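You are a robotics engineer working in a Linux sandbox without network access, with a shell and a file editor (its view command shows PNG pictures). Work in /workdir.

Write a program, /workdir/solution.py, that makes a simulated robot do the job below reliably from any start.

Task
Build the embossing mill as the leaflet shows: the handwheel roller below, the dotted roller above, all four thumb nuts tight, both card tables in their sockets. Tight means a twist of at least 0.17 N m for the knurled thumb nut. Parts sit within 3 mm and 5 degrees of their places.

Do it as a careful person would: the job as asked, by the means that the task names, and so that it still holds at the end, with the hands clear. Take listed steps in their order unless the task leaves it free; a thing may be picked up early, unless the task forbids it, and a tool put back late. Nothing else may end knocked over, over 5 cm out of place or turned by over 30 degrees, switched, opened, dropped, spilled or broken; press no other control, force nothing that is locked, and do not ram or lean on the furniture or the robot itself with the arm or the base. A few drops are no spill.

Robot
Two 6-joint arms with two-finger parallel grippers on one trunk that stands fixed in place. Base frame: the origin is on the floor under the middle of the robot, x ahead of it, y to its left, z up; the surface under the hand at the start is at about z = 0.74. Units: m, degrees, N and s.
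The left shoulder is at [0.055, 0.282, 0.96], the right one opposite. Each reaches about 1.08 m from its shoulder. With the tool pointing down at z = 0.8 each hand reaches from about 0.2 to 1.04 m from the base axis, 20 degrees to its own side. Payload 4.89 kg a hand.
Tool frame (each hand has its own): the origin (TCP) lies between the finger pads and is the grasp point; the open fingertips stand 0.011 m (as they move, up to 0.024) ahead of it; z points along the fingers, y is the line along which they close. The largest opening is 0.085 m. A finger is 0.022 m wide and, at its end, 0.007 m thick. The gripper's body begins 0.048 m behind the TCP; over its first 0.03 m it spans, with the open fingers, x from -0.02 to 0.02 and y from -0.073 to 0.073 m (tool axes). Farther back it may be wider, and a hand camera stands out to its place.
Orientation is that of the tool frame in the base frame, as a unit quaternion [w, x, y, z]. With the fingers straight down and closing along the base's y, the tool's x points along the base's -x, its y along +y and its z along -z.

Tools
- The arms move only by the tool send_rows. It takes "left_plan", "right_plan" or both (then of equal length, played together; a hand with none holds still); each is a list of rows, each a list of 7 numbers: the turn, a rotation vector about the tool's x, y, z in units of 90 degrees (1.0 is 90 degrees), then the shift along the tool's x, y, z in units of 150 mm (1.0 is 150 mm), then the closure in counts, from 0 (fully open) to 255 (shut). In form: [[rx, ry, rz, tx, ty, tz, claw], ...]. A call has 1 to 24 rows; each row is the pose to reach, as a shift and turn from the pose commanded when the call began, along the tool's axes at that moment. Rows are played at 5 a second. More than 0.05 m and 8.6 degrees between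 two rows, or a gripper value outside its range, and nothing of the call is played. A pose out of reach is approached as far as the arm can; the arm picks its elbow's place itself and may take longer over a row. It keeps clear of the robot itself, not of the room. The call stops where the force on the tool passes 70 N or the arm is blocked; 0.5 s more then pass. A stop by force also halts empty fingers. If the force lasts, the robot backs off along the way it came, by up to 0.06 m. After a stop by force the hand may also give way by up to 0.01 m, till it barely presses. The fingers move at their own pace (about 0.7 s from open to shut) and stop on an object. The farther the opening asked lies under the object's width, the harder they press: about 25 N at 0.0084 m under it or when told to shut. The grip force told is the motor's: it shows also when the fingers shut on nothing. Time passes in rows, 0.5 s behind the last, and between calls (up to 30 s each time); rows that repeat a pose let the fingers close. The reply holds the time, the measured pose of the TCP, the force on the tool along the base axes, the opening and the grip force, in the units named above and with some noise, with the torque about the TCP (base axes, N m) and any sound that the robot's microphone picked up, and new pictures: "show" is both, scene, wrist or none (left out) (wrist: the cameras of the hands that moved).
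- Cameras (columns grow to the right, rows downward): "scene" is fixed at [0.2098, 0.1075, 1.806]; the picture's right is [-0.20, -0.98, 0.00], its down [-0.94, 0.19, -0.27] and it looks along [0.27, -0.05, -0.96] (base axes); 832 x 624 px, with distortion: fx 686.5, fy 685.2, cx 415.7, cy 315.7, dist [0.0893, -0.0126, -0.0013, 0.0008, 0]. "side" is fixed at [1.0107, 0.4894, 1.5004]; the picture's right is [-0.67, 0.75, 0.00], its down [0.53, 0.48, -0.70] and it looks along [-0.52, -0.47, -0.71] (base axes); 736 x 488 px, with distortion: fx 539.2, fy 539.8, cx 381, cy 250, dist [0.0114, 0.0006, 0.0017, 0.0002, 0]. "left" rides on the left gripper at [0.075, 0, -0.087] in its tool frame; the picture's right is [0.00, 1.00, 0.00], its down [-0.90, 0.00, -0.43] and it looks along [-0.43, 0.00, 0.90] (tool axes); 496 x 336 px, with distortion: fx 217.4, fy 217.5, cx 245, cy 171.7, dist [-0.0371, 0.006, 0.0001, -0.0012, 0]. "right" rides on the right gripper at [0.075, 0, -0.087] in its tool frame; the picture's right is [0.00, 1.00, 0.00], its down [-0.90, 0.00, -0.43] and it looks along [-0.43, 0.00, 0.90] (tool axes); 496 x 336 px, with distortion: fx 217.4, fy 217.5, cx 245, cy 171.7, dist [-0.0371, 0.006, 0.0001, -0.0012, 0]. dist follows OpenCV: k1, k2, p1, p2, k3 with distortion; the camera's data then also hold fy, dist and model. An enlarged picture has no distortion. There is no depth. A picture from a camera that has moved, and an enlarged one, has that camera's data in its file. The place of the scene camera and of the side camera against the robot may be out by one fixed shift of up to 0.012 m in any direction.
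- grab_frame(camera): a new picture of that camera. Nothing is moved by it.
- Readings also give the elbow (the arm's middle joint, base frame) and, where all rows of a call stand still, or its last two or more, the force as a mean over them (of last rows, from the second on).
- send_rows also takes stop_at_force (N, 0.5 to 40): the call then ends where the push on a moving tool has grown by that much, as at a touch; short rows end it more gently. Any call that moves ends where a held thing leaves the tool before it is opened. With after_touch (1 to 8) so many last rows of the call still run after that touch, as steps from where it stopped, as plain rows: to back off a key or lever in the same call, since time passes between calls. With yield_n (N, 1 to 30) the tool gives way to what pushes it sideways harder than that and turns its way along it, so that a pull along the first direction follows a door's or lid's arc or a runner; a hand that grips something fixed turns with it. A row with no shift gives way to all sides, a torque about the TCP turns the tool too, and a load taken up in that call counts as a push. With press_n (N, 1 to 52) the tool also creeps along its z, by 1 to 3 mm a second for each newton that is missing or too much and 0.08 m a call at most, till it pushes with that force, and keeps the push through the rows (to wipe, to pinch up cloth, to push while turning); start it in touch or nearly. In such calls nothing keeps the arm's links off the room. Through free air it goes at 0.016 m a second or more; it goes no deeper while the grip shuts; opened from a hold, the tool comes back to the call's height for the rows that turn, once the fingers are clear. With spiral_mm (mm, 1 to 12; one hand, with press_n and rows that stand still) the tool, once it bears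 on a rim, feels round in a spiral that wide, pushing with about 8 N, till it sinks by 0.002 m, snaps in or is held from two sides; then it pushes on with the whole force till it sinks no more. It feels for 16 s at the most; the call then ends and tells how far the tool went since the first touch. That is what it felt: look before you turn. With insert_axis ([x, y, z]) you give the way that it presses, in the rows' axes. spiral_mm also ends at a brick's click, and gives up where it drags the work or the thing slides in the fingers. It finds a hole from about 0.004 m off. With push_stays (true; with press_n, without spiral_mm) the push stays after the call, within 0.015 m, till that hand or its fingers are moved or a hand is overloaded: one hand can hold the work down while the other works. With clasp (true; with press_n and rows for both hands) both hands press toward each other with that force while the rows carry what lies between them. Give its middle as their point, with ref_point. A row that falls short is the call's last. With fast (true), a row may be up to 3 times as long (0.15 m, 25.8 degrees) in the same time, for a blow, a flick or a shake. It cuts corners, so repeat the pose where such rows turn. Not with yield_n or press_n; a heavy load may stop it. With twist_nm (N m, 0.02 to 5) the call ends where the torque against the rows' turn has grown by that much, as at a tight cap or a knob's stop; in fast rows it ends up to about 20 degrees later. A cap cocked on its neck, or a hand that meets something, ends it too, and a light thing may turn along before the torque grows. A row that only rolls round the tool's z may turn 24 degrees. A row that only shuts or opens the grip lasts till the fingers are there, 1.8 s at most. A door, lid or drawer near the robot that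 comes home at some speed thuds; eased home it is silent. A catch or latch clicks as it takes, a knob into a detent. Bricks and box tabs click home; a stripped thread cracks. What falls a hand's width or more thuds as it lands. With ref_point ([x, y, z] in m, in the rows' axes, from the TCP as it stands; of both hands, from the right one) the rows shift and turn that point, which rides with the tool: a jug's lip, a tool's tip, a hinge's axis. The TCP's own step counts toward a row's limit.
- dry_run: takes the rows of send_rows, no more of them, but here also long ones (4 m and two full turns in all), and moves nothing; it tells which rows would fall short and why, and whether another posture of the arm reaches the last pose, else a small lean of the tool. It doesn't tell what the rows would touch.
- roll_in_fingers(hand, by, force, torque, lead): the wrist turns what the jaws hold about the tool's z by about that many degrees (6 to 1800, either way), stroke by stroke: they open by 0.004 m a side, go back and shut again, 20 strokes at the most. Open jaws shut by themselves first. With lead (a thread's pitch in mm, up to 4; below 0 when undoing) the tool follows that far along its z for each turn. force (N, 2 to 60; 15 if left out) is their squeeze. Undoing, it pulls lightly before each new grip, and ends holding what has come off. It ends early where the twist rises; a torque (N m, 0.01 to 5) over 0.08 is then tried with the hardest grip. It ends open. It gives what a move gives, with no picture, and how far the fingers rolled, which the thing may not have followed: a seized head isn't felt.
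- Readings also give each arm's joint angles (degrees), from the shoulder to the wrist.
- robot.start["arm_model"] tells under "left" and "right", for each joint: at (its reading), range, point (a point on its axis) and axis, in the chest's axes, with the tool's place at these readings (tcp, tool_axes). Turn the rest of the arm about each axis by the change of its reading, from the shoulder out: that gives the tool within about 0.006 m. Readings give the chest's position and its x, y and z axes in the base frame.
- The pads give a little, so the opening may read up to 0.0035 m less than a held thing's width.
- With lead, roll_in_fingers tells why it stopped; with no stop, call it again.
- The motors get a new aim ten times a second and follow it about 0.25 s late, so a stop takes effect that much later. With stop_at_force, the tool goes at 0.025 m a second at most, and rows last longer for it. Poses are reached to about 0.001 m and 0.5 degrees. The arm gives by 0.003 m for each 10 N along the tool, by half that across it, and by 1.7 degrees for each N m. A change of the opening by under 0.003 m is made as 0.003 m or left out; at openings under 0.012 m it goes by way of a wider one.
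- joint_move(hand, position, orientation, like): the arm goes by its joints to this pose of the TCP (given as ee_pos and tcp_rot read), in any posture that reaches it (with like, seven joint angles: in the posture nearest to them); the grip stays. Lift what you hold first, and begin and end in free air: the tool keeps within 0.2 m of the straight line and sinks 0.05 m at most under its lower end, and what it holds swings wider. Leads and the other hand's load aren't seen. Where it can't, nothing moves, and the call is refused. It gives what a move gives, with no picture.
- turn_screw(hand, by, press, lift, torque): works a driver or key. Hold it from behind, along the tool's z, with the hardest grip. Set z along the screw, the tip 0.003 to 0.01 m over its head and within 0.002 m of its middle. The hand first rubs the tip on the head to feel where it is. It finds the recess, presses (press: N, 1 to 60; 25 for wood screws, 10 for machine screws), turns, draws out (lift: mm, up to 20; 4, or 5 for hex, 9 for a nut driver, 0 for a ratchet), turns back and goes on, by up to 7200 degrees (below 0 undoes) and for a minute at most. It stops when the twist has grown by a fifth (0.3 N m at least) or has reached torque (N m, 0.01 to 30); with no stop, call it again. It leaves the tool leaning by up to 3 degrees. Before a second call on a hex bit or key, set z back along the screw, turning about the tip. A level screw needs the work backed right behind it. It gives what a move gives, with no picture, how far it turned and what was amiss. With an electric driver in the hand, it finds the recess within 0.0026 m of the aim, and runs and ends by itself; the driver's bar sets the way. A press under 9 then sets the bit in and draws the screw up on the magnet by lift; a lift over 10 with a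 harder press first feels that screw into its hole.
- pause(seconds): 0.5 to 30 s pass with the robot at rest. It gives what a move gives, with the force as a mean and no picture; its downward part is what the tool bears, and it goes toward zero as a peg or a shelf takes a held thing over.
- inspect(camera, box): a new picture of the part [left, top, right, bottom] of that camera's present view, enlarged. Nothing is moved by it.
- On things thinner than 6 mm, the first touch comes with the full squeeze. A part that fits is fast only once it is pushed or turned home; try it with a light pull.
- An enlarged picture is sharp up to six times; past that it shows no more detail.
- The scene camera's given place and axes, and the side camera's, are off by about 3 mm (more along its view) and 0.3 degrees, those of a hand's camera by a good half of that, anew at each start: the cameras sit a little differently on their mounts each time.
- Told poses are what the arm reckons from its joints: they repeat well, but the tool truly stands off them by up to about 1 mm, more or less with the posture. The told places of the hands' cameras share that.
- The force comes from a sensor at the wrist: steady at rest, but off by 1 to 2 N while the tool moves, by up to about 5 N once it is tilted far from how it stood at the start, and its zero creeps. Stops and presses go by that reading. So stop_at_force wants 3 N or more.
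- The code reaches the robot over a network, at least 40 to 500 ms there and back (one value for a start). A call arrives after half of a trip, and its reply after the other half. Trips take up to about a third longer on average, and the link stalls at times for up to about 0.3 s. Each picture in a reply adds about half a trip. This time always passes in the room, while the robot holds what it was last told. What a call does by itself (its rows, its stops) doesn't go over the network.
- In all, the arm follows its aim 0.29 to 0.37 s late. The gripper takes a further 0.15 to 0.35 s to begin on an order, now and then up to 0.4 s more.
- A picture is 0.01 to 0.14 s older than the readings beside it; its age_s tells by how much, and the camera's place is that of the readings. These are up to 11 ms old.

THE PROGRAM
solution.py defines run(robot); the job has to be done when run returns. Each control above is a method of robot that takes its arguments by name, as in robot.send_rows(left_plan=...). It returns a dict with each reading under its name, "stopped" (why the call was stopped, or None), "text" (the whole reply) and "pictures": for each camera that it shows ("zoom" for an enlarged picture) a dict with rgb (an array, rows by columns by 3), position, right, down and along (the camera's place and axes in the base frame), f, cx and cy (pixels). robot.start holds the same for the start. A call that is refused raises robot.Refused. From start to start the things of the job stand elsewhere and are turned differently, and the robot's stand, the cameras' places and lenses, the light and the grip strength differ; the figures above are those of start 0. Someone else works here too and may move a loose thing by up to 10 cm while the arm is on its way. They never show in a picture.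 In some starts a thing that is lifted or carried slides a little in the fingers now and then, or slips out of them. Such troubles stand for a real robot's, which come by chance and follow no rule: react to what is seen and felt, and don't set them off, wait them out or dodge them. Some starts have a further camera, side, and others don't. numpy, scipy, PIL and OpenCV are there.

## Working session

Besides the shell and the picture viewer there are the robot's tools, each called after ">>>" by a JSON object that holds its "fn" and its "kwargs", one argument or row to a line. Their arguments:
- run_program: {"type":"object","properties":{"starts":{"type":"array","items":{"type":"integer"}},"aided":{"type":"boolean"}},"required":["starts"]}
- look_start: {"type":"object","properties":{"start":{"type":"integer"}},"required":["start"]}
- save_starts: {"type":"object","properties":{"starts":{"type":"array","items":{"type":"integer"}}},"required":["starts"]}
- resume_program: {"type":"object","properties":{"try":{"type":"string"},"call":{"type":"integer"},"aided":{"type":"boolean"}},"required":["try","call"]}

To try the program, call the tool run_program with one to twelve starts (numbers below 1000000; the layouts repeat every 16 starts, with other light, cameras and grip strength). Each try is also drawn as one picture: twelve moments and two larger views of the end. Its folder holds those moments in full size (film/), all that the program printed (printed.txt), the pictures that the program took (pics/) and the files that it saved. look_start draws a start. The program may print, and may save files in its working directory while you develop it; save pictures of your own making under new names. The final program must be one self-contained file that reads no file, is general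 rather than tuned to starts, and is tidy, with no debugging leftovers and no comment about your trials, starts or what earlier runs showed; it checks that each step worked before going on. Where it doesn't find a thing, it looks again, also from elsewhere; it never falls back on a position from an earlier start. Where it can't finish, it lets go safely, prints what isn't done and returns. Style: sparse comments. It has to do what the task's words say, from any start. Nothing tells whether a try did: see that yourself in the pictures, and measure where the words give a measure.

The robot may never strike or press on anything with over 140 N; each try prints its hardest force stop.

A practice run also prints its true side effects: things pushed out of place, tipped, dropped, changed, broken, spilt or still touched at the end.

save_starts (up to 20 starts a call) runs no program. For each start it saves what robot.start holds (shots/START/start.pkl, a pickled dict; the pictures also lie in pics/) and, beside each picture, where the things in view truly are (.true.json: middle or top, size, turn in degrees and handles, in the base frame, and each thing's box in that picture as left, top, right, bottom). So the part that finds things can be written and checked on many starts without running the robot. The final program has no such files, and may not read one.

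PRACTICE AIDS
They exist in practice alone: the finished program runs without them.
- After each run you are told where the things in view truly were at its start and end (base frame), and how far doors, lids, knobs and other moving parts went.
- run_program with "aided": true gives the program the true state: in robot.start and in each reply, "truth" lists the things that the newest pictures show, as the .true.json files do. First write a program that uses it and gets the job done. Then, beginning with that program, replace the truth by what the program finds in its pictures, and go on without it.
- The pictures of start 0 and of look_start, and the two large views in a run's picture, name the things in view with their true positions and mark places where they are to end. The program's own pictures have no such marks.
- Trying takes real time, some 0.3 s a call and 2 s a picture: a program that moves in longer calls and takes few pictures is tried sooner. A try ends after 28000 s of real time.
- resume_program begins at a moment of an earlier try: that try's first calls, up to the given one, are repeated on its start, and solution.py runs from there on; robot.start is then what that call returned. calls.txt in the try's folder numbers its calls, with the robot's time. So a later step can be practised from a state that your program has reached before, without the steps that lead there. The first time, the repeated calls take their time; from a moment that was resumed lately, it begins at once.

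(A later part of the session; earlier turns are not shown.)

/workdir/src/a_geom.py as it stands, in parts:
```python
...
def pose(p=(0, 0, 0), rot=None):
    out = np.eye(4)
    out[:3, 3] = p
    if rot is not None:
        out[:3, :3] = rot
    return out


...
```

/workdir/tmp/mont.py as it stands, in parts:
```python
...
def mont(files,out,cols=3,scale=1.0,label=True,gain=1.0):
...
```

```bash
cd /workdir && cat tmp/exlib.py tmp/ex4.py tmp/ex5.py tmp/vis.py tmp/ortho.py tmp/t5.py; cat mont.py
```

```text
import pickle
CAM=pose((0.075,0,-0.087),np.array([[0,1,0],[-0.9026,0,-0.4305],[-0.4305,0,0.9026]]).T)
DOWN=np.diag([-1.,1,-1])
def reading(o,h):
    q=o[h+'_tcp_rot']; return pose(o[h+'_ee_pos'],Rotation.from_quat([q[1],q[2],q[3],q[0]]).as_matrix())
class XArm:
    def __init__(s,robot,h):
        s.r=robot; s.h=h; s.aim=reading(robot.start,h); s.claw=0; s.o=robot.start
    @property
    def at(s): return reading(s.o,s.h)
    def go(s,*ts,claw=None,step=0.04,hold=0,**kw):
        if claw is not None: s.claw=claw
        a=s.aim; P=[]
        for b in ts:
            rv=rotvec(a,b); n=int(max(1,np.ceil(gap(a,b)/step),np.ceil(angle(a,b)/8)))
            P+=[nudged(a,np.r_[b[:3,3]-a[:3,3],rv]*i/n) for i in range(1,n+1)]; a=b
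        P+=[a]*hold
        while P:
            ch,P=P[:20],P[20:]
            rows=[]
            for b in ch:
                d=inv(s.aim)@b
                rows.append([float(x) for x in np.r_[np.degrees(Rotation.from_matrix(d[:3,:3]).as_rotvec())/90,d[:3,3]/0.15,s.claw]])
            s.o=s.r.send_rows(**{s.h+'_plan':rows},**kw)
            if s.o['stopped']:
                print('STOP',s.o['stopped']); s.aim=s.at; return s.o
            s.aim=ch[-1]
        return s.o
    def zoom(s,P,size):
        c=apply(inv(s.at@CAM),P); u=np.array([245,171.7])+217.4*c[:2]/c[2]; w=size/c[2]*217.4/2
        box=[u[0]-w,u[1]-w*336/496,u[0]+w,u[1]+w*336/496]
        box=[int(max(0,box[0])),int(max(0,box[1])),int(min(496,box[2])),int(min(336,box[3]))]
        o=s.r.inspect(camera=s.h,box=box); z=o['pictures']['zoom']; z['tool']=s.at; return z
def lookpose(P,yaw,pitch,dist):
    R=turn(EZ,yaw)@turn(EY,-(pitch-12))@DOWN; v=turn(EZ,yaw)@turn(EY,-pitch)@-EZ
    return pose(np.array(P)-v*dist-R@CAM[:3,3],R)
np.set_printoptions(precision=2,suppress=True,linewidth=200)
def run(robot):
    A={h:XArm(robot,h) for h in HANDS}; out={}
    try: go(robot,A,out)
    finally: pickle.dump(out,open('views.pkl','wb'))
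def go(robot,A,out):
    truth=robot.start['truth']; 
    if isinstance(truth,dict): truth=sum([list(v) if not isinstance(v,dict) else v['things'] for v in truth.values()],[])
    T={}
    for t in truth: T[(t['name'],tuple(t['centre']))]=t
    T=list(T.values())
    base=base_shape(); B0=pose(np.array([t for t in T if t['name']=='mill base'][0]['centre'])-[0,0,.047])
    park={'left':pose((0.42,0.5,1.0),DOWN),'right':pose((0.42,-0.42,1.0),DOWN)}
    A['right'].go(park['right']); B={}; M={}
    for h,a in A.items():
        vs=[]
        for yaw,pitch in [(-60,25),(0,35),(60,25)]:
            a.go(lookpose(B0[:3,3]+[0,0,.036],yaw,pitch,.27),hold=1); vs.append(View(a.zoom(B0[:3,3]+[0,0,.036],.25)))
        B[h],M[h]=calibrate(vs,base,B0); a.go(park[h])
    SH={'lower bearing block':block_shape(20,(1,)),'spacer block':block_shape(26,(-1,1)),'bearing cap':block_shape(16,(-1,)),'handwheel roller':roller_shape(True),'dotted roller':roller_shape(False),'knurled thumb nut':nut_shape(),'card table':table_shape()}
    steps=[('lower bearing block',(0,70,28)),('lower bearing block',(0,-70,28)),('handwheel roller',(0,0,38)),('spacer block',(0,70,51)),('spacer block',(0,-70,51)),('dotted roller',(0,0,64)),('bearing cap',(0,70,72)),('bearing cap',(0,-70,72)),
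       ('knurled thumb nut',(-28,70,86.5)),('knurled thumb nut',(28,70,86.5)),('knurled thumb nut',(-28,-70,86.5)),('knurled thumb nut',(28,-70,86.5)),('card table',(-42,0,41.5)),('card table',(42,0,41.5))]
    built=[]; prev=None
    cl=lambda w:int(np.clip(round(255*(1-w/.085)),0,255))
    def rep(tag,a):
        o=a.o; print('  ',tag,'pos',(a.at[:3,3]-B[a.h][:3,3])*1000,'F',o[a.h+'_force'],'T',o[a.h+'_ft_torque'],'w',o[a.h+'_width'],'g',o[a.h+'_finger_force'],[l for l in o['text'].split('\n') if not l.startswith(('left','right','chest','clock'))])
    for n,(name,slot) in enumerate(steps):
        c=sorted([t for t in T if t['name']==name],key=lambda t:-t['centre'][1])[0]; T.remove(c)
        h='left' if c['centre'][1]>0.03 else 'right'; a=A[h]; s=SH[name]
        if prev and prev!=h: A[prev].go(park[prev])
        prev=h; print(n,name,h)
        P=pose(c['centre'],turn(EZ,c['yaw']+90))
        if name=='handwheel roller': P=P@pose((0,.016,0))
        S=pose(np.array(slot)*MM)
        if 'block' in name or 'cap' in name:
            hh=s.boxes[0][1][2]; w=.078; op=.085; G=pose((0,0,fingertip(w)-hh+.003),turn(EZ,90)@DOWN); flips=(0,180)
            if n in(1,4): w=.02; op=.034; G=pose((0,0,fingertip(w)-hh+(.003 if n==1 else .015)),DOWN)
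        elif 'roller' in name: w=.026; op=.042; G=pose((0,0,fingertip(w)-.008),turn(EZ,90)@DOWN); flips=(0,180)
        elif 'nut' in name: w=.022; op=.036; G=pose((0,0,fingertip(w)-.0035),DOWN); P=pose(P[:3,3]); flips=(0,)
        else: w=.004; op=.016; G=pose((np.sign(slot[0])*.014,.054,fingertip(w)+.011),DOWN); flips=(0,180)
        if 'roller' not in name: P=min([P@pose(rot=turn(EZ,f)) for f in flips],key=lambda p:angle(p@G,pose(rot=DOWN)))
        pre=shifted(P@G,(0,0,.06)); hi=shifted(P@G,(0,0,.12))@pose((-.06,0,0))
        a.go(shifted(a.aim,(0,0,max(0,.9-a.aim[2,3]))),hi,claw=0,hold=1); size=s.size*3.2
        z1=a.zoom(P[:3,3],size); a.go(pre,hold=1); z2=a.zoom(P[:3,3],size); out[f'{n}a']=z1; out[f'{n}b']=z2
        vs=[View(z,M[h]) for z in(z1,z2)]; cov=[(gripper_shape(.085),a.at,MM)]
        vs[1].covers=cov
        fr=freedom(2,(0,0,0 if 'nut' in name else 2))
        Pf=polish(vs,s,search(vs,s,P,fr),fr); print('   fit',(Pf[:3,3]-P[:3,3])*1000,np.degrees(rotvec(P,Pf)),np.round(support(vs,s,Pf),2)); P=Pf
        a.go(shifted(P@G,(0,0,.05)),claw=cl(op),hold=1); a.go(P@G,step=.02,hold=1); rep('down',a)
        a.go(claw=255,hold=4); rep('shut',a); grip=inv(a.at)@P
        a.go(shifted(a.aim,(0,0,.13)),step=.03,hold=2); rep('lifted',a)
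        goal=B[h]@S
        rise={'l':86+4-10,'s':86+4-30,'b':86+4-54,'h':25,'d':25,'k':18,'c':40}[name[0]]*MM
        rise={'l':80,'s':60,'b':34,'h':30,'d':30,'k':18,'c':40}[name[0]]*MM
        hov=shifted(goal,(0,0,rise))@inv(grip)
        a.go(shifted(hov,(0,0,max(0,a.aim[2,3]-hov[2,3]))),hov,hold=3); rep('hover',a)
        z1=a.zoom((a.at@grip)[:3,3],size*(1 if s.size>.02 else 1.5)); z2=a.zoom(B[h][:3,3]+[0,0,.04],.24); out[f'{n}c']=z1; out[f'{n}d']=z2
        z1['w']=a.o[h+'_width']; z1['grip']=grip; z1['mount']=M[h]; z2['base']=B[h]
        v1,v2=View(z1,M[h]),View(z2,M[h]); cov=[(gripper_shape(a.o[h+'_width']),a.at,.5*MM)]
        H0=a.at@grip; fr=freedom(1,1 if 'nut' not in name else (1,1,0))
        H=polish([v1],s,search([v1],s,H0,fr,cov),fr,cov); print('   in hand',(H[:3,3]-H0[:3,3])*1000,np.degrees(rotvec(H0,H)),np.round(support([v1],s,H,cov),2))
        cov2=cov+[(s,H,MM)]+[(sh,B[h]@ss,.5*MM) for sh,ss in built]
        Bf=polish([v2],base,B[h],freedom(1,0),cov2); print('   base',(Bf[:3,3]-B[h][:3,3])*1000,np.round(support([v2],base,Bf,cov2),2))
        goal=Bf@S; hov=shifted(goal,(0,0,rise))
        if 'roller' in name: hov[:3,:3]=swing(H[:3,1],goal[:3,1])@H[:3,:3]
        if 'nut' in name: hov[:3,:3]=swing(H[:3,2],goal[:3,2])@H[:3,:3]
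        a.go(hov@inv(H)@a.aim,hold=1)
        d=rise if 'nut' not in name else .011
        a.go(shifted(a.aim,(0,0,-d-.003)),step=.005,stop_at_force=8); rep('placed',a); print('    part z',((a.at@inv(z1['tool'])@H)[2,3]-goal[2,3])*1000)
        if 'nut' in name:
            for k in range(4):
                a.o=robot.roll_in_fingers(hand=h,by=1800,force=15,torque=0.25,lead=1.0); a.aim=a.at; rep('roll',a)
                if a.o['stopped']: break
        a.go(claw=cl(op),hold=3); a.go(shifted(a.aim,(0,0,.1)),hold=1)
        out[f'{n}e']=a.zoom(B[h][:3,3]+[0,0,.04],.24); built.append((s,S))
    A[prev].go(park[prev])
import time
def zoom_scene(robot,cam,lo,hi):
    P=np.array([[x,y,.755] for x in(lo[0],hi[0]) for y in(lo[1],hi[1])]); d=P-cam['position']; z=d@cam['along']
    u=np.c_[cam['cx']+cam['f']*(d@cam['right'])/z,cam['cy']+cam['f']*(d@cam['down'])/z]
    a,b=u.min(0),u.max(0); box=[int(max(0,a[0])),int(max(0,a[1])),int(min(832,b[0])),int(min(624,b[1]))]
    z=robot.inspect(camera='scene',box=box)['pictures']['zoom']; z['box']=box; return z
def run(robot):
    t0=time.time(); print('t0',t0)
    A={h:XArm(robot,h) for h in HANDS}; out={}
    park={'left':pose((0.30,0.62,1.05),turn(EZ,30)@DOWN),'right':pose((0.25,-0.55,1.05),turn(EZ,-20)@DOWN)}
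    for h,a in A.items(): a.go(park[h]); print(a.o[h+'_joint angles'],a.o[h+'_elbow'])
    o=robot.grab_frame(camera='scene'); out['scene']=o['pictures']['scene']
    T={}
    for t in list(robot.start['truth'])+list(o['truth']): T[(t['name'],tuple(t['centre']))]=t
    T=list(T.values()); out['truth']=T
    b=np.array([t for t in T if t['name']=='mill base'][0]['centre'])
    for i in range(3):
        out[f's{i}']=zoom_scene(robot,out['scene'],(b[0]-.30,b[1]-.50+i*.3),(b[0]+.18,b[1]-.10+i*.3))
    C=b+[0,0,-.011]
    for h,a in A.items():
        for i,(yaw,pitch,d) in enumerate([(-85,40,.25),(-85,0,.24),(0,45,.25),(85,40,.25),(85,0,.24)]):
            a.go(lookpose(C,yaw,pitch,d),hold=1); out[f'{h}{i}']=a.zoom(C,.25)
        a.go(lookpose(C,0,10,.24),hold=1); out[f'{h}5']=a.zoom(C,.25)
        for i,(c,size) in enumerate(((0,.13),(190,.06))):
            a.go(claw=c,hold=2); z=a.zoom(apply(a.at,(0.011,0,fingertip(.085*(1-c/255))-.019)),size); z['w']=a.o[h+'_width']; out[f'{h}pad{i}']=z
        a.go(claw=0)
        mine=[t for t in T if t['name'] not in('mill base','grey work board','embossing mill leaflet') and (t['centre'][1]>b[1])==(h=='left')]
        for t in sorted(mine,key=lambda t:abs(t['centre'][1]-b[1])):
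            P=np.array(t['centre']); s=max(t['size']); d=.2 if s<.15 else .25
            for j,pitch in enumerate((-5,30)):
                a.go(lookpose(P,0 if P[0]<b[0]+.06 else (50 if h=='left' else -50),pitch,d),hold=1)
                z=a.zoom(P,s*1.5+.05); z['thing']=t; z['hand']=h; out[f'look{T.index(t)}_{j}']=z
        a.go(shifted(a.aim,(0,0,.08)),park[h])
    pickle.dump(out,open('views.pkl','wb')); print('t1',time.time(),time.time()-t0)
def draw(view,items,k=1):
    im=cv2.resize(view.rgb[...,::-1],None,fx=k,fy=k,interpolation=cv2.INTER_CUBIC)
    for it in items:
        shape,at=it[:2]
        e=Edges(view,shape,at,1*MM,it[2] if len(it)>2 else ())
        if not e.count: continue
        st=e.matches(0.3*MM)[1]
        for p,s in zip(e.pixels,st):
            cv2.circle(im,(int(round((p[0]+.5)*k-.5)),int(round((p[1]+.5)*k-.5))),1,(0,255,0) if s>0.3 else (255,0,255),-1)
    return im
import pickle,cv2,numpy as np,json
from mont import mont
ims=[]
for s in (2,3,5,9,13,12):
    d=pickle.load(open(f'shots/{s}/start.pkl','rb')); c=d['pictures']['scene']
    b=[t for t in json.load(open(f'shots/{s}/pics/000_scene.true.json'))['things'] if t['name']=='mill base'][0]['centre']
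    X,Y=np.meshgrid(np.arange(1.25,-0.1,-.003),np.arange(.8,-.9,-.003),indexing='ij')
    P=np.stack([X,Y,X*0+.74],-1)-c['position']; z=P@c['along']; u=P@c['right']/z; v=P@c['down']/z; r=u*u+v*v; k=1+c['dist'][0]*r+c['dist'][1]*r*r
    im=cv2.remap(c['rgb'][...,::-1].copy(),(c['cx']+c['f']*u*k).astype('f4'),(c['cy']+c['f']*v*k).astype('f4'),1)
    for y in(-.5,-.6,-.7,.5): cv2.line(im,(int((.8-y)/.003),0),(int((.8-y)/.003),500),(0,255,255),1); cv2.putText(im,str(y),(int((.8-y)/.003)-28,440),0,.35,(0,0,255))
    for x in(-.3,.15,.5): cv2.line(im,(0,int((1.25-x-b[0])/.003)),(600,int((1.25-x-b[0])/.003)),(255,255,0),1)
    cv2.putText(im,f'{s} {b[:2]}',(4,14),0,.5,(0,0,255)); ims.append(im)
mont(ims,'tmp/a.jpg',3,0.85)
exec(''.join(open(f).read() for f in('src/a_geom.py','src/b_models.py','src/c_fit.py','tmp/vis.py','tmp/exlib.py')))
from mont import mont
def pads_shape(width,i=1.35,o=6.5,x=11,L=31.5):
    s,w,tip=Shape(20),width/MM/2,fingertip(width)/MM
    for k in(-1,1):
        for y in (w+i,w+o): s.line((x,y*k,tip-5),(x,y*k,tip-L),1.5)
        s.line((x,(w+i)*k,tip-L),(x,(w+o)*k,tip-L),.8)
        s.line((x-.3,(w+.5)*k,tip-3.4),(x-.3,(w+o-.5)*k,tip-3.4),.8)
        s.line((-x,w*k,tip-5),(-x,w*k,tip-30),1.5)
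    return s
s=base_shape(); ims=[]
for st in (2,4,9,13):
    D=pickle.load(open(f'runs/007_start{st}/views.pkl','rb'))
    B=pose(np.array([t for t in D['truth'] if t['name']=='mill base'][0]['centre'])-[0,0,.047])
    for h in HANDS:
        for sel in (range(6),(0,1,2,3,4),(0,4,2)):
            vs=[View(D[f'{h}{i}']) for i in sel]
            at,m=calibrate(vs,s,B)
            print(st,h,len(vs),'base',(at[:3,3]-B[:3,3])*1000,np.degrees(rotvec(B,at)),'mount',m[:3,3]*1000,np.degrees(rotvec(np.eye(4),m)),end=' ')
            if len(vs)==6:
                r=np.array([(polish([v],s,at,freedom(2,0))[:3,3]-at[:3,3])*1000 for v in vs]); print('res',r.std(0),end=' ')
                told=[inv(D[k]['tool'])@View(D[k]).told for k in D if k.startswith(h) or (k.startswith('look') and D[k]['hand']==h)]
                tm=pose(np.mean([t[:3,3] for t in told],0),Rotation.from_matrix([t[:3,:3] for t in told]).mean().as_matrix())
                true=tm@m; print('\n      told',tm[:3,3]*1000,'sd',np.std([t[:3,3] for t in told],0)*1000,'true',true[:3,3]*1000,np.degrees(rotvec(CAM,true)),end='')
                z=D[h+'pad1']; v=View(z,m); T=v.told@inv(tm); ps=pads_shape(z['w'])
                a=polish([v],ps,search([v],ps,T,freedom(.7,0)),freedom(2,0)); print(' pad',z['w'],(inv(T)@a)[:3,3]*1000,np.round(support([v],ps,a),2),end=''); ims.append(draw(v,[(ps,a)]))
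            print()
mont(ims[:6],'tmp/a.jpg',3)
import sys,cv2,numpy as np
def mont(files,out,cols=3,scale=1.0,label=True,gain=1.0):
    ims=[]
    for f in files:
        im=cv2.imread(f) if isinstance(f,str) else f
        if gain!=1: im=np.clip(im*gain,0,255).astype('uint8')
        if scale!=1: im=cv2.resize(im,None,fx=scale,fy=scale,interpolation=cv2.INTER_AREA if scale<1 else cv2.INTER_CUBIC)
        if label and isinstance(f,str): cv2.putText(im,f.split('/')[-1][:-4],(4,14),0,0.45,(0,255,255),1)
        ims.append(im)
    H=max(i.shape[0] for i in ims);W=max(i.shape[1] for i in ims)
    rows=(len(ims)+cols-1)//cols
    M=np.zeros((rows*H,min(cols,len(ims))*W,3),'uint8')
    for k,i in enumerate(ims): M[k//cols*H:k//cols*H+i.shape[0],k%cols*W:k%cols*W+i.shape[1]]=i
    cv2.imwrite(out,M,[cv2.IMWRITE_JPEG_QUALITY,92])
if __name__=='__main__':
    mont(sys.argv[4:],sys.argv[1],int(sys.argv[2]),float(sys.argv[3]))
```

View /workdir/start0/pics/000_scene.png

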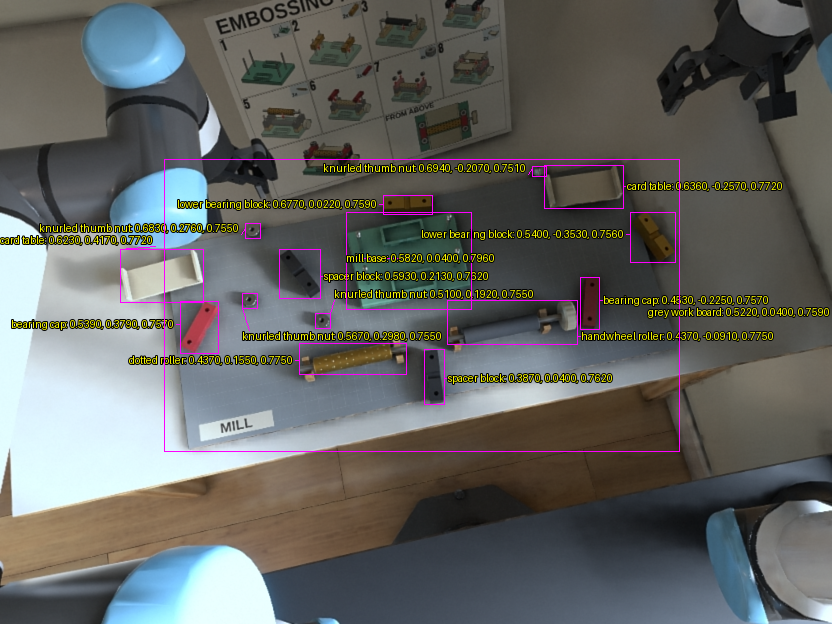

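```bash
cd /workdir && ls shots/2 shots/2/pics && cat shots/2/pics/*scene.true.json | head -c 3000; python3 -c "
import pickle,json
s=pickle.load(open('shots/2/start.pkl','rb'))
print(s.keys())
print(json.dumps(s['arm_model'])[:3000])
print(s['pictures']['scene'].keys())
"
```

```text
shots/2:
pics
start.pkl

shots/2/pics:
000_left.json
000_left.png
000_left.true.json
000_right.json
000_right.png
000_right.true.json
000_scene.json
000_scene.png
000_scene.true.json
000_side.json
000_side.png
000_side.true.json
{"time_s": 0.0, "things": [{"name": "lower bearing block", "centre": [0.677, 0.386, 0.759], "size": [0.02, 0.078, 0.02], "yaw": -165.0, "tilt": 0, "foot_top_z": [0.749, 0.769], "box": [140, 263, 197, 298]}, {"name": "lower bearing block", "centre": [0.621, -0.141, 0.759], "size": [0.02, 0.078, 0.02], "yaw": 9.0, "tilt": 0, "foot_top_z": [0.749, 0.769], "box": [475, 234, 526, 265]}, {"name": "spacer block", "centre": [0.332, 0.149, 0.75], "size": [0.02, 0.078, 0.026], "yaw": -3.0, "tilt": 90, "foot_top_z": [0.74, 0.76], "box": [328, 445, 385, 476]}, {"name": "spacer block", "centre": [0.559, 0.166, 0.762], "size": [0.02, 0.078, 0.026], "yaw": -77.0, "tilt": 0, "foot_top_z": [0.749, 0.775], "box": [303, 293, 336, 346]}, {"name": "bearing cap", "centre": [0.562, 0.281, 0.757], "size": [0.02, 0.078, 0.016], "yaw": -98.0, "tilt": 0, "foot_top_z": [0.749, 0.765], "box": [236, 308, 253, 359]}, {"name": "bearing cap", "centre": [0.467, -0.272, 0.757], "size": [0.02, 0.078, 0.016], "yaw": 52.0, "tilt": 0, "foot_top_z": [0.749, 0.765], "box": [592, 293, 624, 344]}, {"name": "handwheel roller", "centre": [0.374, -0.179, 0.767], "size": [0.196, 0.046, 0.046], "yaw": -78.0, "tilt": 4, "foot_top_z": [0.737, 0.796], "box": [509, 343, 638, 414]}, {"name": "dotted roller", "centre":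 [0.437, 0.155, 0.775], "size": [0.164, 0.026, 0.026], "yaw": -90.0, "tilt": 0, "foot_top_z": [0.762, 0.788], "box": [282, 371, 394, 405]}, {"name": "card table", "centre": [0.502, 0.359, 0.772], "size": [0.112, 0.05, 0.047], "yaw": 12.0, "tilt": 0, "foot_top_z": [0.749, 0.796], "box": [162, 332, 213, 379]}, {"name": "card table", "centre": [0.575, -0.319, 0.772], "size": [0.112, 0.05, 0.047], "yaw": 96.0, "tilt": 0, "foot_top_z": [0.749, 0.796], "box": [579, 219, 661, 269]}, {"name": "knurled thumb nut", "centre": [0.472, 0.262, 0.755], "size": [0.022, 0.022, 0.013], "yaw": 8.0, "tilt": 0, "foot_top_z": [0.749, 0.762], "box": [256, 376, 272, 393]}, {"name": "knurled thumb nut", "centre": [0.484, 0.085, 0.755], "size": [0.022, 0.022, 0.013], "yaw": 41.0, "tilt": 0, "foot_top_z": [0.749, 0.762], "box": [373, 346, 387, 362]}, {"name": "knurled thumb nut", "centre": [0.662, -0.35, 0.749], "size": [0.022, 0.022, 0.013], "yaw": 116.0, "tilt": 30, "foot_top_z": [0.737, 0.761], "box": [608, 201, 623, 214]}, {"name": "knurled thumb nut", "centre": [0.396, 0.051, 0.755], "size": [0.022, 0.022, 0.013], "yaw": 19.0, "tilt": 0, "foot_top_z": [0.749, 0.762], "box": [406, 395, 422, 412]}, {"name": "embossing mill leaflet", "centre": [0.835, 0.003, 0.873], "size": [0.42, 0.193, 0.265], "yaw": -88.0, "tilt": 0, "foot_top_z": [0.74, 1.005], "box": [225, -2, 521, 237]}, {"name": "mill base", "centre": [0.582, 0.04, 0.796], "size": [0.176, 0.128, 0.094], "yaw": -90.0, "tilt": 0, "foot_top_z": [0.749, 0.843], "box": [334, 240, 459, 339]}]}dict_keys(['stopped', 'text', 'clock', 'left_ee_pos', 'left_tcp_rot', 'left_force', 'left_ft_torque', 'left_width', 'left_finger_force', 'left_joint angles', 'left_elbow', 'right_ee_pos', 'right_tcp_rot', 'right_force', 'right_ft_torque', 'right_width', 'right_finger_force',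 'right_joint angles', 'right_elbow', 'chest position', 'chest axes', 'pictures', 'arm_model'])
{"left": {"at": [5.03, 19.98, 0.0, 79.5, 99.46, 90.02, 4.94], "range": [[-170.0, 170.0], [-95.0, 112.0], [0.0, 0.0], [2.0, 164.0], [-66.0, 273.0], [-170.0, 170.0], [-175.0, 175.0]], "point": [[0.06, 0.42, 0.0], [0.0479, 0.2825, 0.0], [0.0479, 0.2825, 0.0], [0.2041, 0.4003, 0.3994], [0.5892, 0.3664, 0.3349], [0.5781, 0.2399, 0.3349], [0.6777, 0.2312, 0.2348]], "axis": [[0.0, 0.0, -1.0], [0.0876, 0.9962, 0.0], [0.0, 0.0, 0.0], [0.0876, 0.9962, 0.0], [-0.0876, -0.9962, 0.0], [0.9962, -0.0876, -0.0003], [0.0003, -0.0004, 1.0]], "slides": [false, false, false, false, false, false, false], "tcp": [0.6776, 0.2312, 0.0928], "tool_axes": [[-1.0, 0.0016, 0.0003], [0.0016, 1.0, 0.0004], [-0.0003, 0.0004, -1.0]]}, "right": {"at": [-9.32, 3.14, 0.0, 99.19, 102.32, 90.16, -9.34], "range": [[-170.0, 170.0], [-95.0, 112.0], [0.0, 0.0], [2.0, 164.0], [-66.0, 273.0], [-170.0, 170.0], [-175.0, 175.0]], "point": [[0.06, -0.42, 0.0], [0.0824, -0.2838, 0.0], [0.0824, -0.2838, 0.0], [0.0841, -0.4169, 0.4244], [0.462, -0.4789, 0.3407], [0.4826, -0.3536, 0.3407], [0.5812, -0.37, 0.2406]], "axis": [[0.0, 0.0, 1.0], [0.162, 0.9868, 0.0], [0.0, 0.0, 0.0], [0.162, 0.9868, 0.0], [-0.162, -0.9868, 0.0], [-0.9868, 0.162, 0.0001], [-0.0005, -0.0027, -1.0]], "slides": [false, false, false, false, false, false, false], "tcp": [0.5811, -0.3704, 0.0986], "tool_axes": [[-1.0, -0.0003, 0.0005], [-0.0003, 1.0, -0.0027], [-0.0005, -0.0027, -1.0]]}}
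dict_keys(['position', 'right', 'down', 'along', 'f', 'cx', 'cy', 'fy', 'dist', 'model', 'age_s', 'rgb'])
```

```bash
cd /workdir && python3 -c "
import pickle,cv2
from mont import mont
ims=[]
for s in (2,13,9):
    D=pickle.load(open(f'runs/007_start{s}/views.pkl','rb'))
    for i in range(3): ims.append(D[f's{i}']['rgb'][...,::-1].copy()); print(s,i,D[f's{i}']['f'],D[f's{i}']['box'])
mont(ims,'tmp/a.jpg',3,0.7)
ims=[]
for s in (2,13):
    D=pickle.load(open(f'runs/007_start{s}/views.pkl','rb'))
    for k in D:
        if k.startswith('look') and k.endswith('_0'): ims.append(D[k]['rgb'][...,::-1].copy())
mont(ims,'tmp/b.jpg',6,0.6)
"

```

```text
2 0 1447.0 [428, 152, 765, 467]
2 1 1377.8 [252, 182, 570, 513]
2 2 1313.8 [68, 214, 365, 562]
13 0 1795.8 [402, 165, 699, 455]
13 1 1719.7 [248, 204, 538, 507]
13 2 1647.3 [87, 245, 369, 562]
9 0 1237.0 [448, 217, 691, 424]
9 1 1224.2 [301, 222, 526, 431]
9 2 1203.3 [129, 226, 364, 439]
```

View /workdir/tmp/a.jpg

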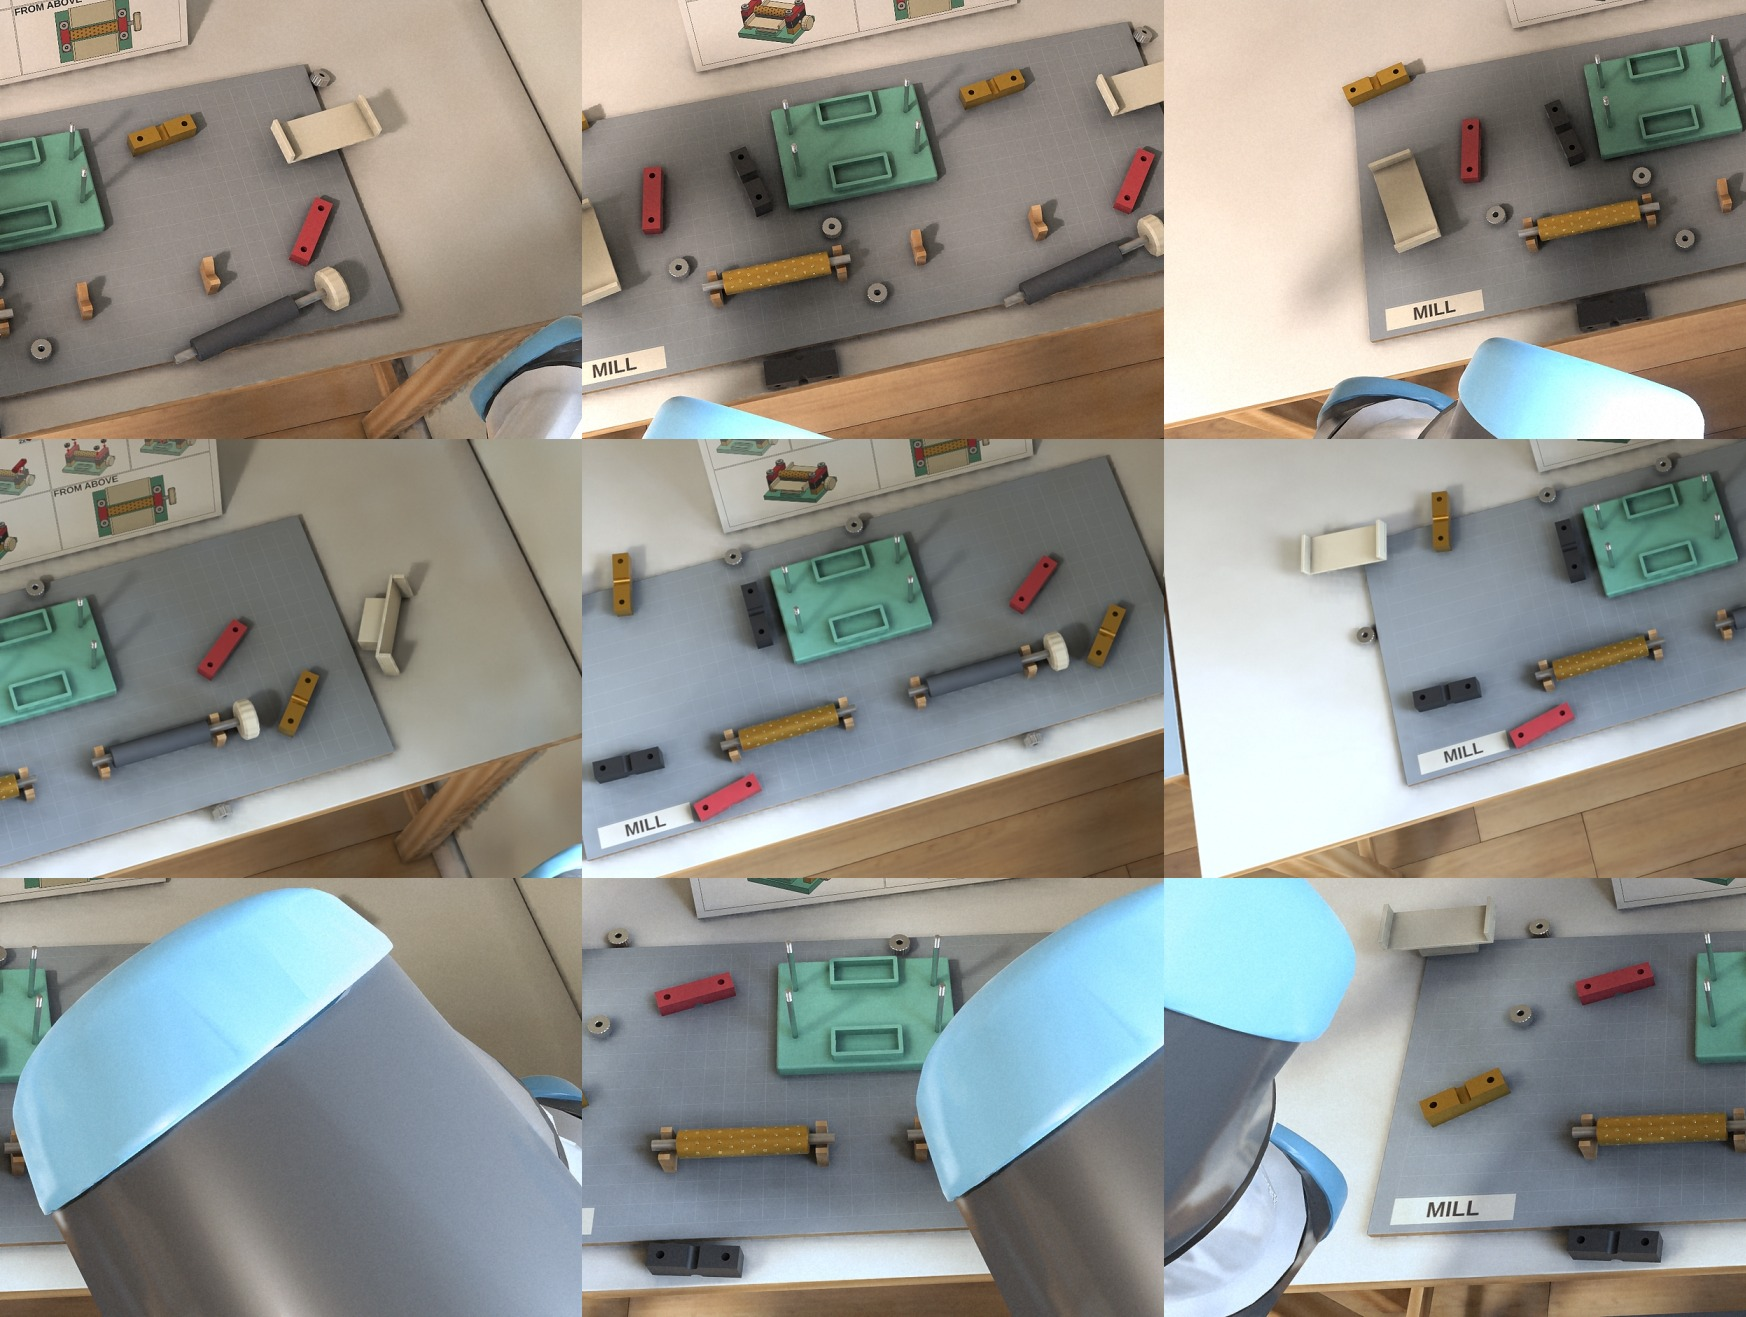

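View /workdir/tmp/b.jpg

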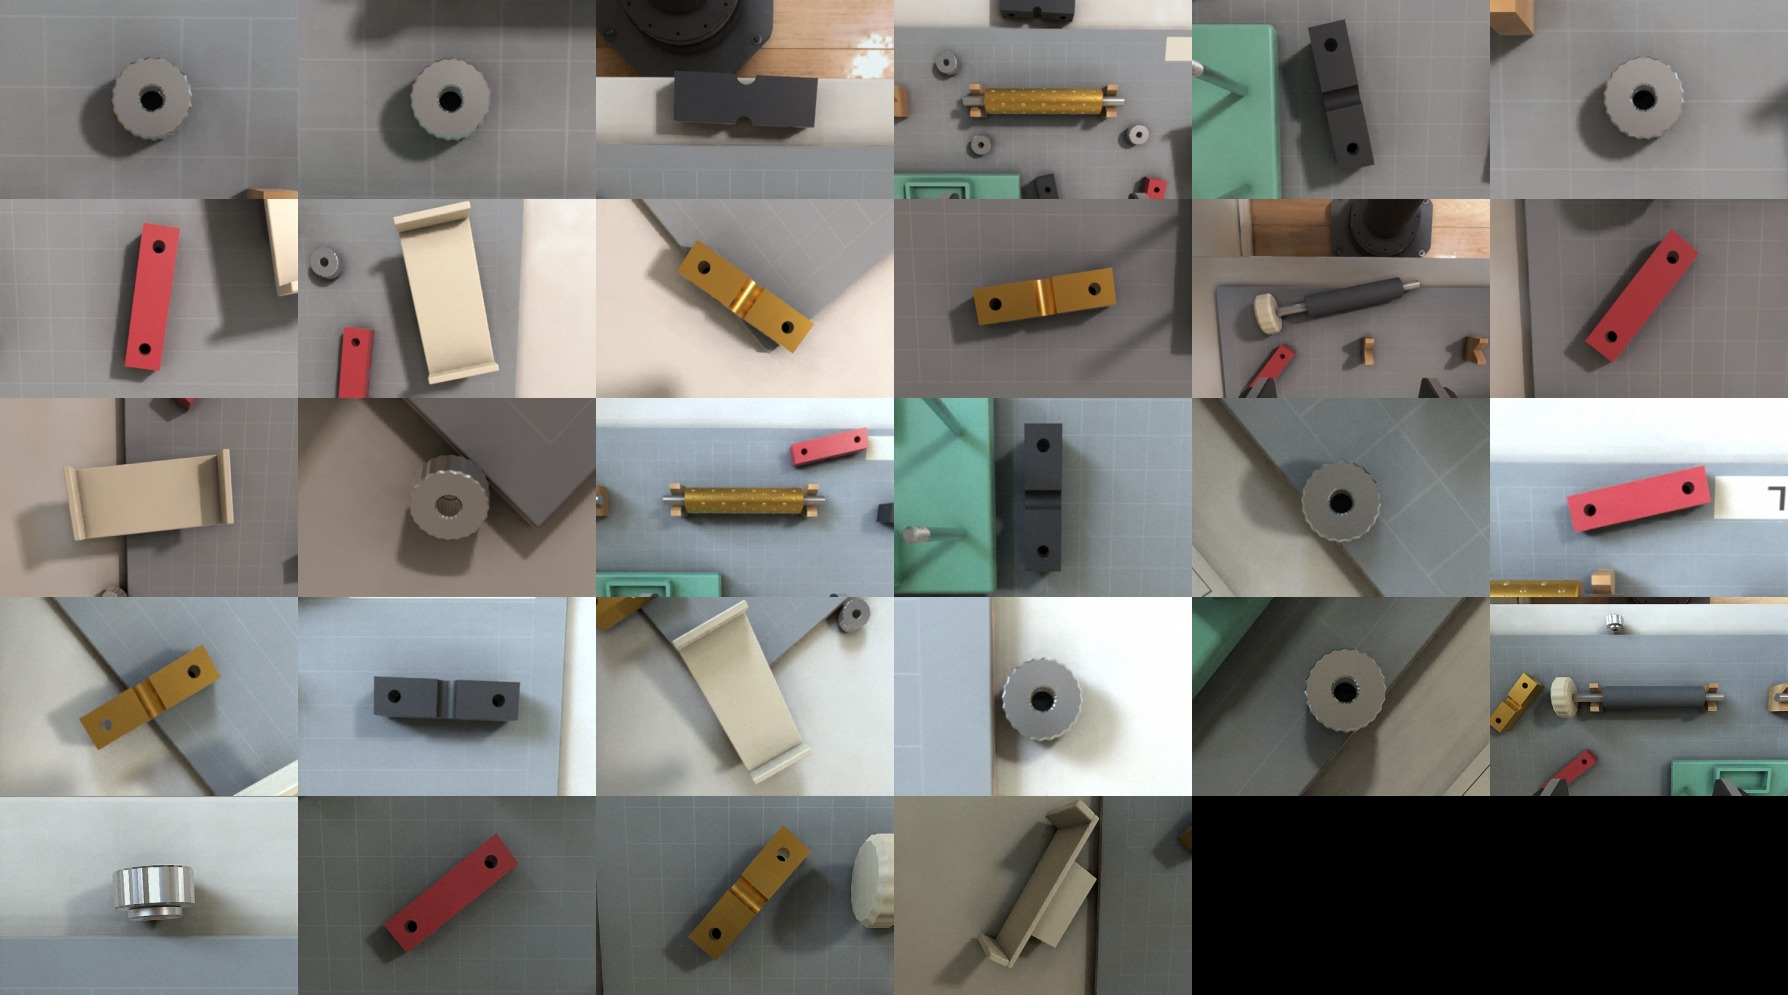

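```bash
cd /workdir
python3 - <<'E'
import pickle,json,numpy as np
D=pickle.load(open('runs/007_start2/views.pkl','rb'))
for k in ('scene','s0','s2'): print({a:np.round(D[k][a],3) for a in ('position','right','along','f','cx','cy')},D[k]['rgb'].shape,D[k].get('box'))
for s in range(16):
    T={}
    import glob
    for f in glob.glob(f'shots/{s}/pics/*.true.json'):
        for t in json.load(open(f))['things']: T[(t['name'],tuple(t['centre']))]=t
    T=list(T.values()); b=[t for t in T if t['name']=='mill base'][0]['centre']
    P=[t for t in T if t['name'] not in('mill base','grey work board','embossing mill leaflet')]
    d=sorted((min(np.hypot(t['centre'][0]-.06,t['centre'][1]-y) for y in(.42,-.42)),t['name'],t['centre']) for t in P)
    print(s,b[:2],len(P),round(d[0][0],3),d[0][1:],round(d[1][0],3))
E
grep -n -A12 "^12 card" runs/006_start15/printed.txt | cut -c1-330;  grep -n -A12 "^9 knurl" runs/006_start15/printed.txt | cut -c1-330; grep -n -A9 "^1 lower" runs/006_start15/printed.txt | cut -c1-330
```

```text
{'position': array([0.07 , 0.114, 1.78 ]), 'right': array([-0.214, -0.977,  0.   ]), 'along': array([ 0.417, -0.091, -0.904]), 'f': np.float64(725.2), 'cx': np.float64(415.7), 'cy': np.float64(315.7)} (624, 832, 3) None
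{'position': array([0.07 , 0.114, 1.78 ]), 'right': array([-0.214, -0.977,  0.   ]), 'along': array([ 0.417, -0.091, -0.904]), 'f': np.float64(1447.0), 'cx': np.float64(62.1), 'cy': np.float64(325.5)} (627, 832, 3) [428, 152, 765, 467]
{'position': array([0.07 , 0.114, 1.78 ]), 'right': array([-0.214, -0.977,  0.   ]), 'along': array([ 0.417, -0.091, -0.904]), 'f': np.float64(1313.8), 'cx': np.float64(747.3), 'cy': np.float64(184.0)} (627, 832, 3) [68, 214, 365, 562]
0 [0.582, 0.04] 14 0.439 ('bearing cap', [0.453, -0.225, 0.757]) 0.461
1 [0.482, 0.04] 14 0.315 ('knurled thumb nut', [0.325, -0.249, 0.755]) 0.316
2 [0.582, 0.04] 14 0.384 ('spacer block', [0.332, 0.149, 0.75]) 0.396
3 [0.682, 0.04] 14 0.508 ('handwheel roller', [0.49, -0.15, 0.767]) 0.518
4 [0.532, 0.04] 14 0.342 ('bearing cap', [0.326, 0.205, 0.757]) 0.348
5 [0.582, 0.04] 14 0.425 ('knurled thumb nut', [0.483, 0.376, 0.755]) 0.459
6 [0.582, 0.04] 14 0.418 ('bearing cap', [0.385, 0.157, 0.757]) 0.44
7 [0.582, 0.04] 14 0.37 ('bearing cap', [0.355, 0.197, 0.756]) 0.4
8 [0.532, 0.04] 14 0.352 ('knurled thumb nut', [0.337, 0.202, 0.755]) 0.393
9 [0.482, -0.01] 14 0.286 ('bearing cap', [0.27, -0.226, 0.757]) 0.321
10 [0.482, 0.04] 14 0.314 ('spacer block', [0.351, 0.303, 0.762]) 0.33
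11 [0.482, 0.04] 14 0.325 ('bearing cap', [0.376, 0.343, 0.757]) 0.35
12 [0.532, 0.04] 14 0.349 ('handwheel roller', [0.33, 0.199, 0.767]) 0.378
13 [0.682, 0.04] 14 0.455 ('bearing cap', [0.48, 0.245, 0.757]) 0.488
14 [0.482, 0.04] 14 0.327 ('knurled thumb nut', [0.38, 0.352, 0.755]) 0.341
15 [0.582, 0.04] 14 0.397 ('spacer block', [0.428, 0.272, 0.762]) 0.414
143:12 card table left
144-   fit [-0.02 -0.32 -2.48] [0.   0.   0.35] [0.5  0.89]
145-   down pos [ -1.5  410.87  57.49] F [0.6, 0.5, -0.7] T [-0.06, 0.05, 0.02] w 0.0161 g 0.0 []
146-   shut pos [ -1.5  410.77  57.69] F [1.0, 0.4, -0.1] T [-0.12, 0.04, 0.02] w 0.0053 g 23.9 []
147-   lifted pos [ -1.3  411.27 186.59] F [-0.6, 1.3, -1.3] T [-0.14, -0.07, 0.01] w 0.0048 g 23.9 []
148-   hover pos [-56.7   53.87 117.79] F [-0.3, 0.7, -0.8] T [-0.06, -0.06, 0.03] w 0.0048 g 23.9 []
149-   in hand [ 0.68  0.23 -0.67] [-0.71  1.41  0.24] [0.67 0.66]
150-   base [ 0.11  0.46 -0.13] [0.53 0.19]
151-STOP stopped in row 7 (left hand): the force on the tool changed by as much as was asked; the commanded pose now lies on the row's line, as far along as the tool got
152-   placed pos [-57.    53.87  96.89] F [1.3, 1.4, 1.0] T [-0.1, 0.03, 0.06] w 0.0053 g 24.0 ["stopped in row 7 (left hand): the force on the tool changed by as much as was asked; the commanded pose now lies on the row's line, as far along as the tool got"]
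153-    part z 19.84025302259962
154-13 card table right
155-   fit [-0.17 -0.93 -1.93] [ 0.    0.   -0.22] [0.54 0.9 ]
103:9 knurled thumb nut left
104-   fit [-1.16  0.41 -0.97] [0. 0. 0.] [0.65 0.8 ]
105-   down pos [ 19.   197.77  27.89] F [-0.3, 0.5, -0.2] T [-0.07, -0.06, 0.03] w 0.0363 g 0.0 []
106-   shut pos [ 19.   197.67  28.09] F [0.1, 1.0, -0.2] T [-0.12, 0.01, 0.03] w 0.0216 g 25.8 []
107-   lifted pos [ 18.4  197.17 157.49] F [-0.1, 0.1, -1.0] T [-0.01, -0.03, -0.02] w 0.0216 g 26.0 []
108-   hover pos [ 28.    70.87 126.29] F [-0.1, 0.3, -0.8] T [-0.04, -0.05, 0.04] w 0.0216 g 25.6 []
109-   in hand [-0.11  0.85  0.6 ] [ 2.04 -1.11  0.02] [0.73 0.69]
110-   base [-0.28 -0.2   0.07] [0.71 0.5 ]
111-STOP stopped in row 3 (left hand): the force on the tool changed by as much as was asked; the commanded pose now lies on the row's line, as far along as the tool got
112-   placed pos [ 28.1   70.27 113.49] F [-0.2, 0.4, -0.6] T [-0.06, -0.07, 0.0] w 0.0216 g 25.9 ["stopped in row 3 (left hand): the force on the tool changed by as much as was asked; the commanded pose now lies on the row's line, as far along as the tool got"]
113-    part z 6.261149180069592
114-   roll pos [ 27.8   70.07 110.69] F [-0.1, 0.6, -0.8] T [-0.05, -0.05, 0.01] w 0.0323 g 0.1 ['fingers rolled: 1070.0', 'strokes: 7']
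115-   roll pos [ 27.7   69.77 108.59] F [-0.1, 1.9, -0.7] T [-0.27, -0.06, 0.03] w 0.0323 g 0.2 ['fingers rolled: 900.0', 'strokes: 6']
12:1 lower bearing block right
13-   fit [ 0.11 -0.88 -1.81] [0.   0.   0.41] [0.74 0.86]
14-   down pos [  93.71 -379.76   27.99] F [-1.5, -0.2, 0.5] T [0.01, -0.2, 0.02] w 0.0341 g 0.1 []
15-   shut pos [  93.61 -379.76   27.99] F [-2.0, -0.1, 1.0] T [0.0, -0.24, 0.02] w 0.02 g 26.0 []
16-   lifted pos [  93.91 -379.56  157.89] F [0.3, 0.1, -2.4] T [-0.03, 0.05, -0.01] w 0.02 g 25.6 []
17-   hover pos [ -0.59 -70.06 124.99] F [-0.3, 0.1, -2.5] T [-0.02, -0.05, 0.01] w 0.02 g 25.5 []
18-   in hand [ 1.35 -0.9  -0.25] [-0.12 -0.15 -0.02] [0.77 0.67]
19-   base [-0.74 -0.17  0.08] [0.58 0.64]
20-STOP stopped in row 17 (right hand): the force on the tool changed by as much as was asked; the commanded pose now lies on the row's line, as far along as the tool got
21-   placed pos [ -2.59 -68.96  45.59] F [-0.4, 1.1, -1.7] T [-0.16, -0.03, 0.01] w 0.02 g 25.8 ["stopped in row 17 (right hand): the force on the tool changed by as much as was asked; the commanded pose now lies on the row's line, as far along as the tool got"]
```

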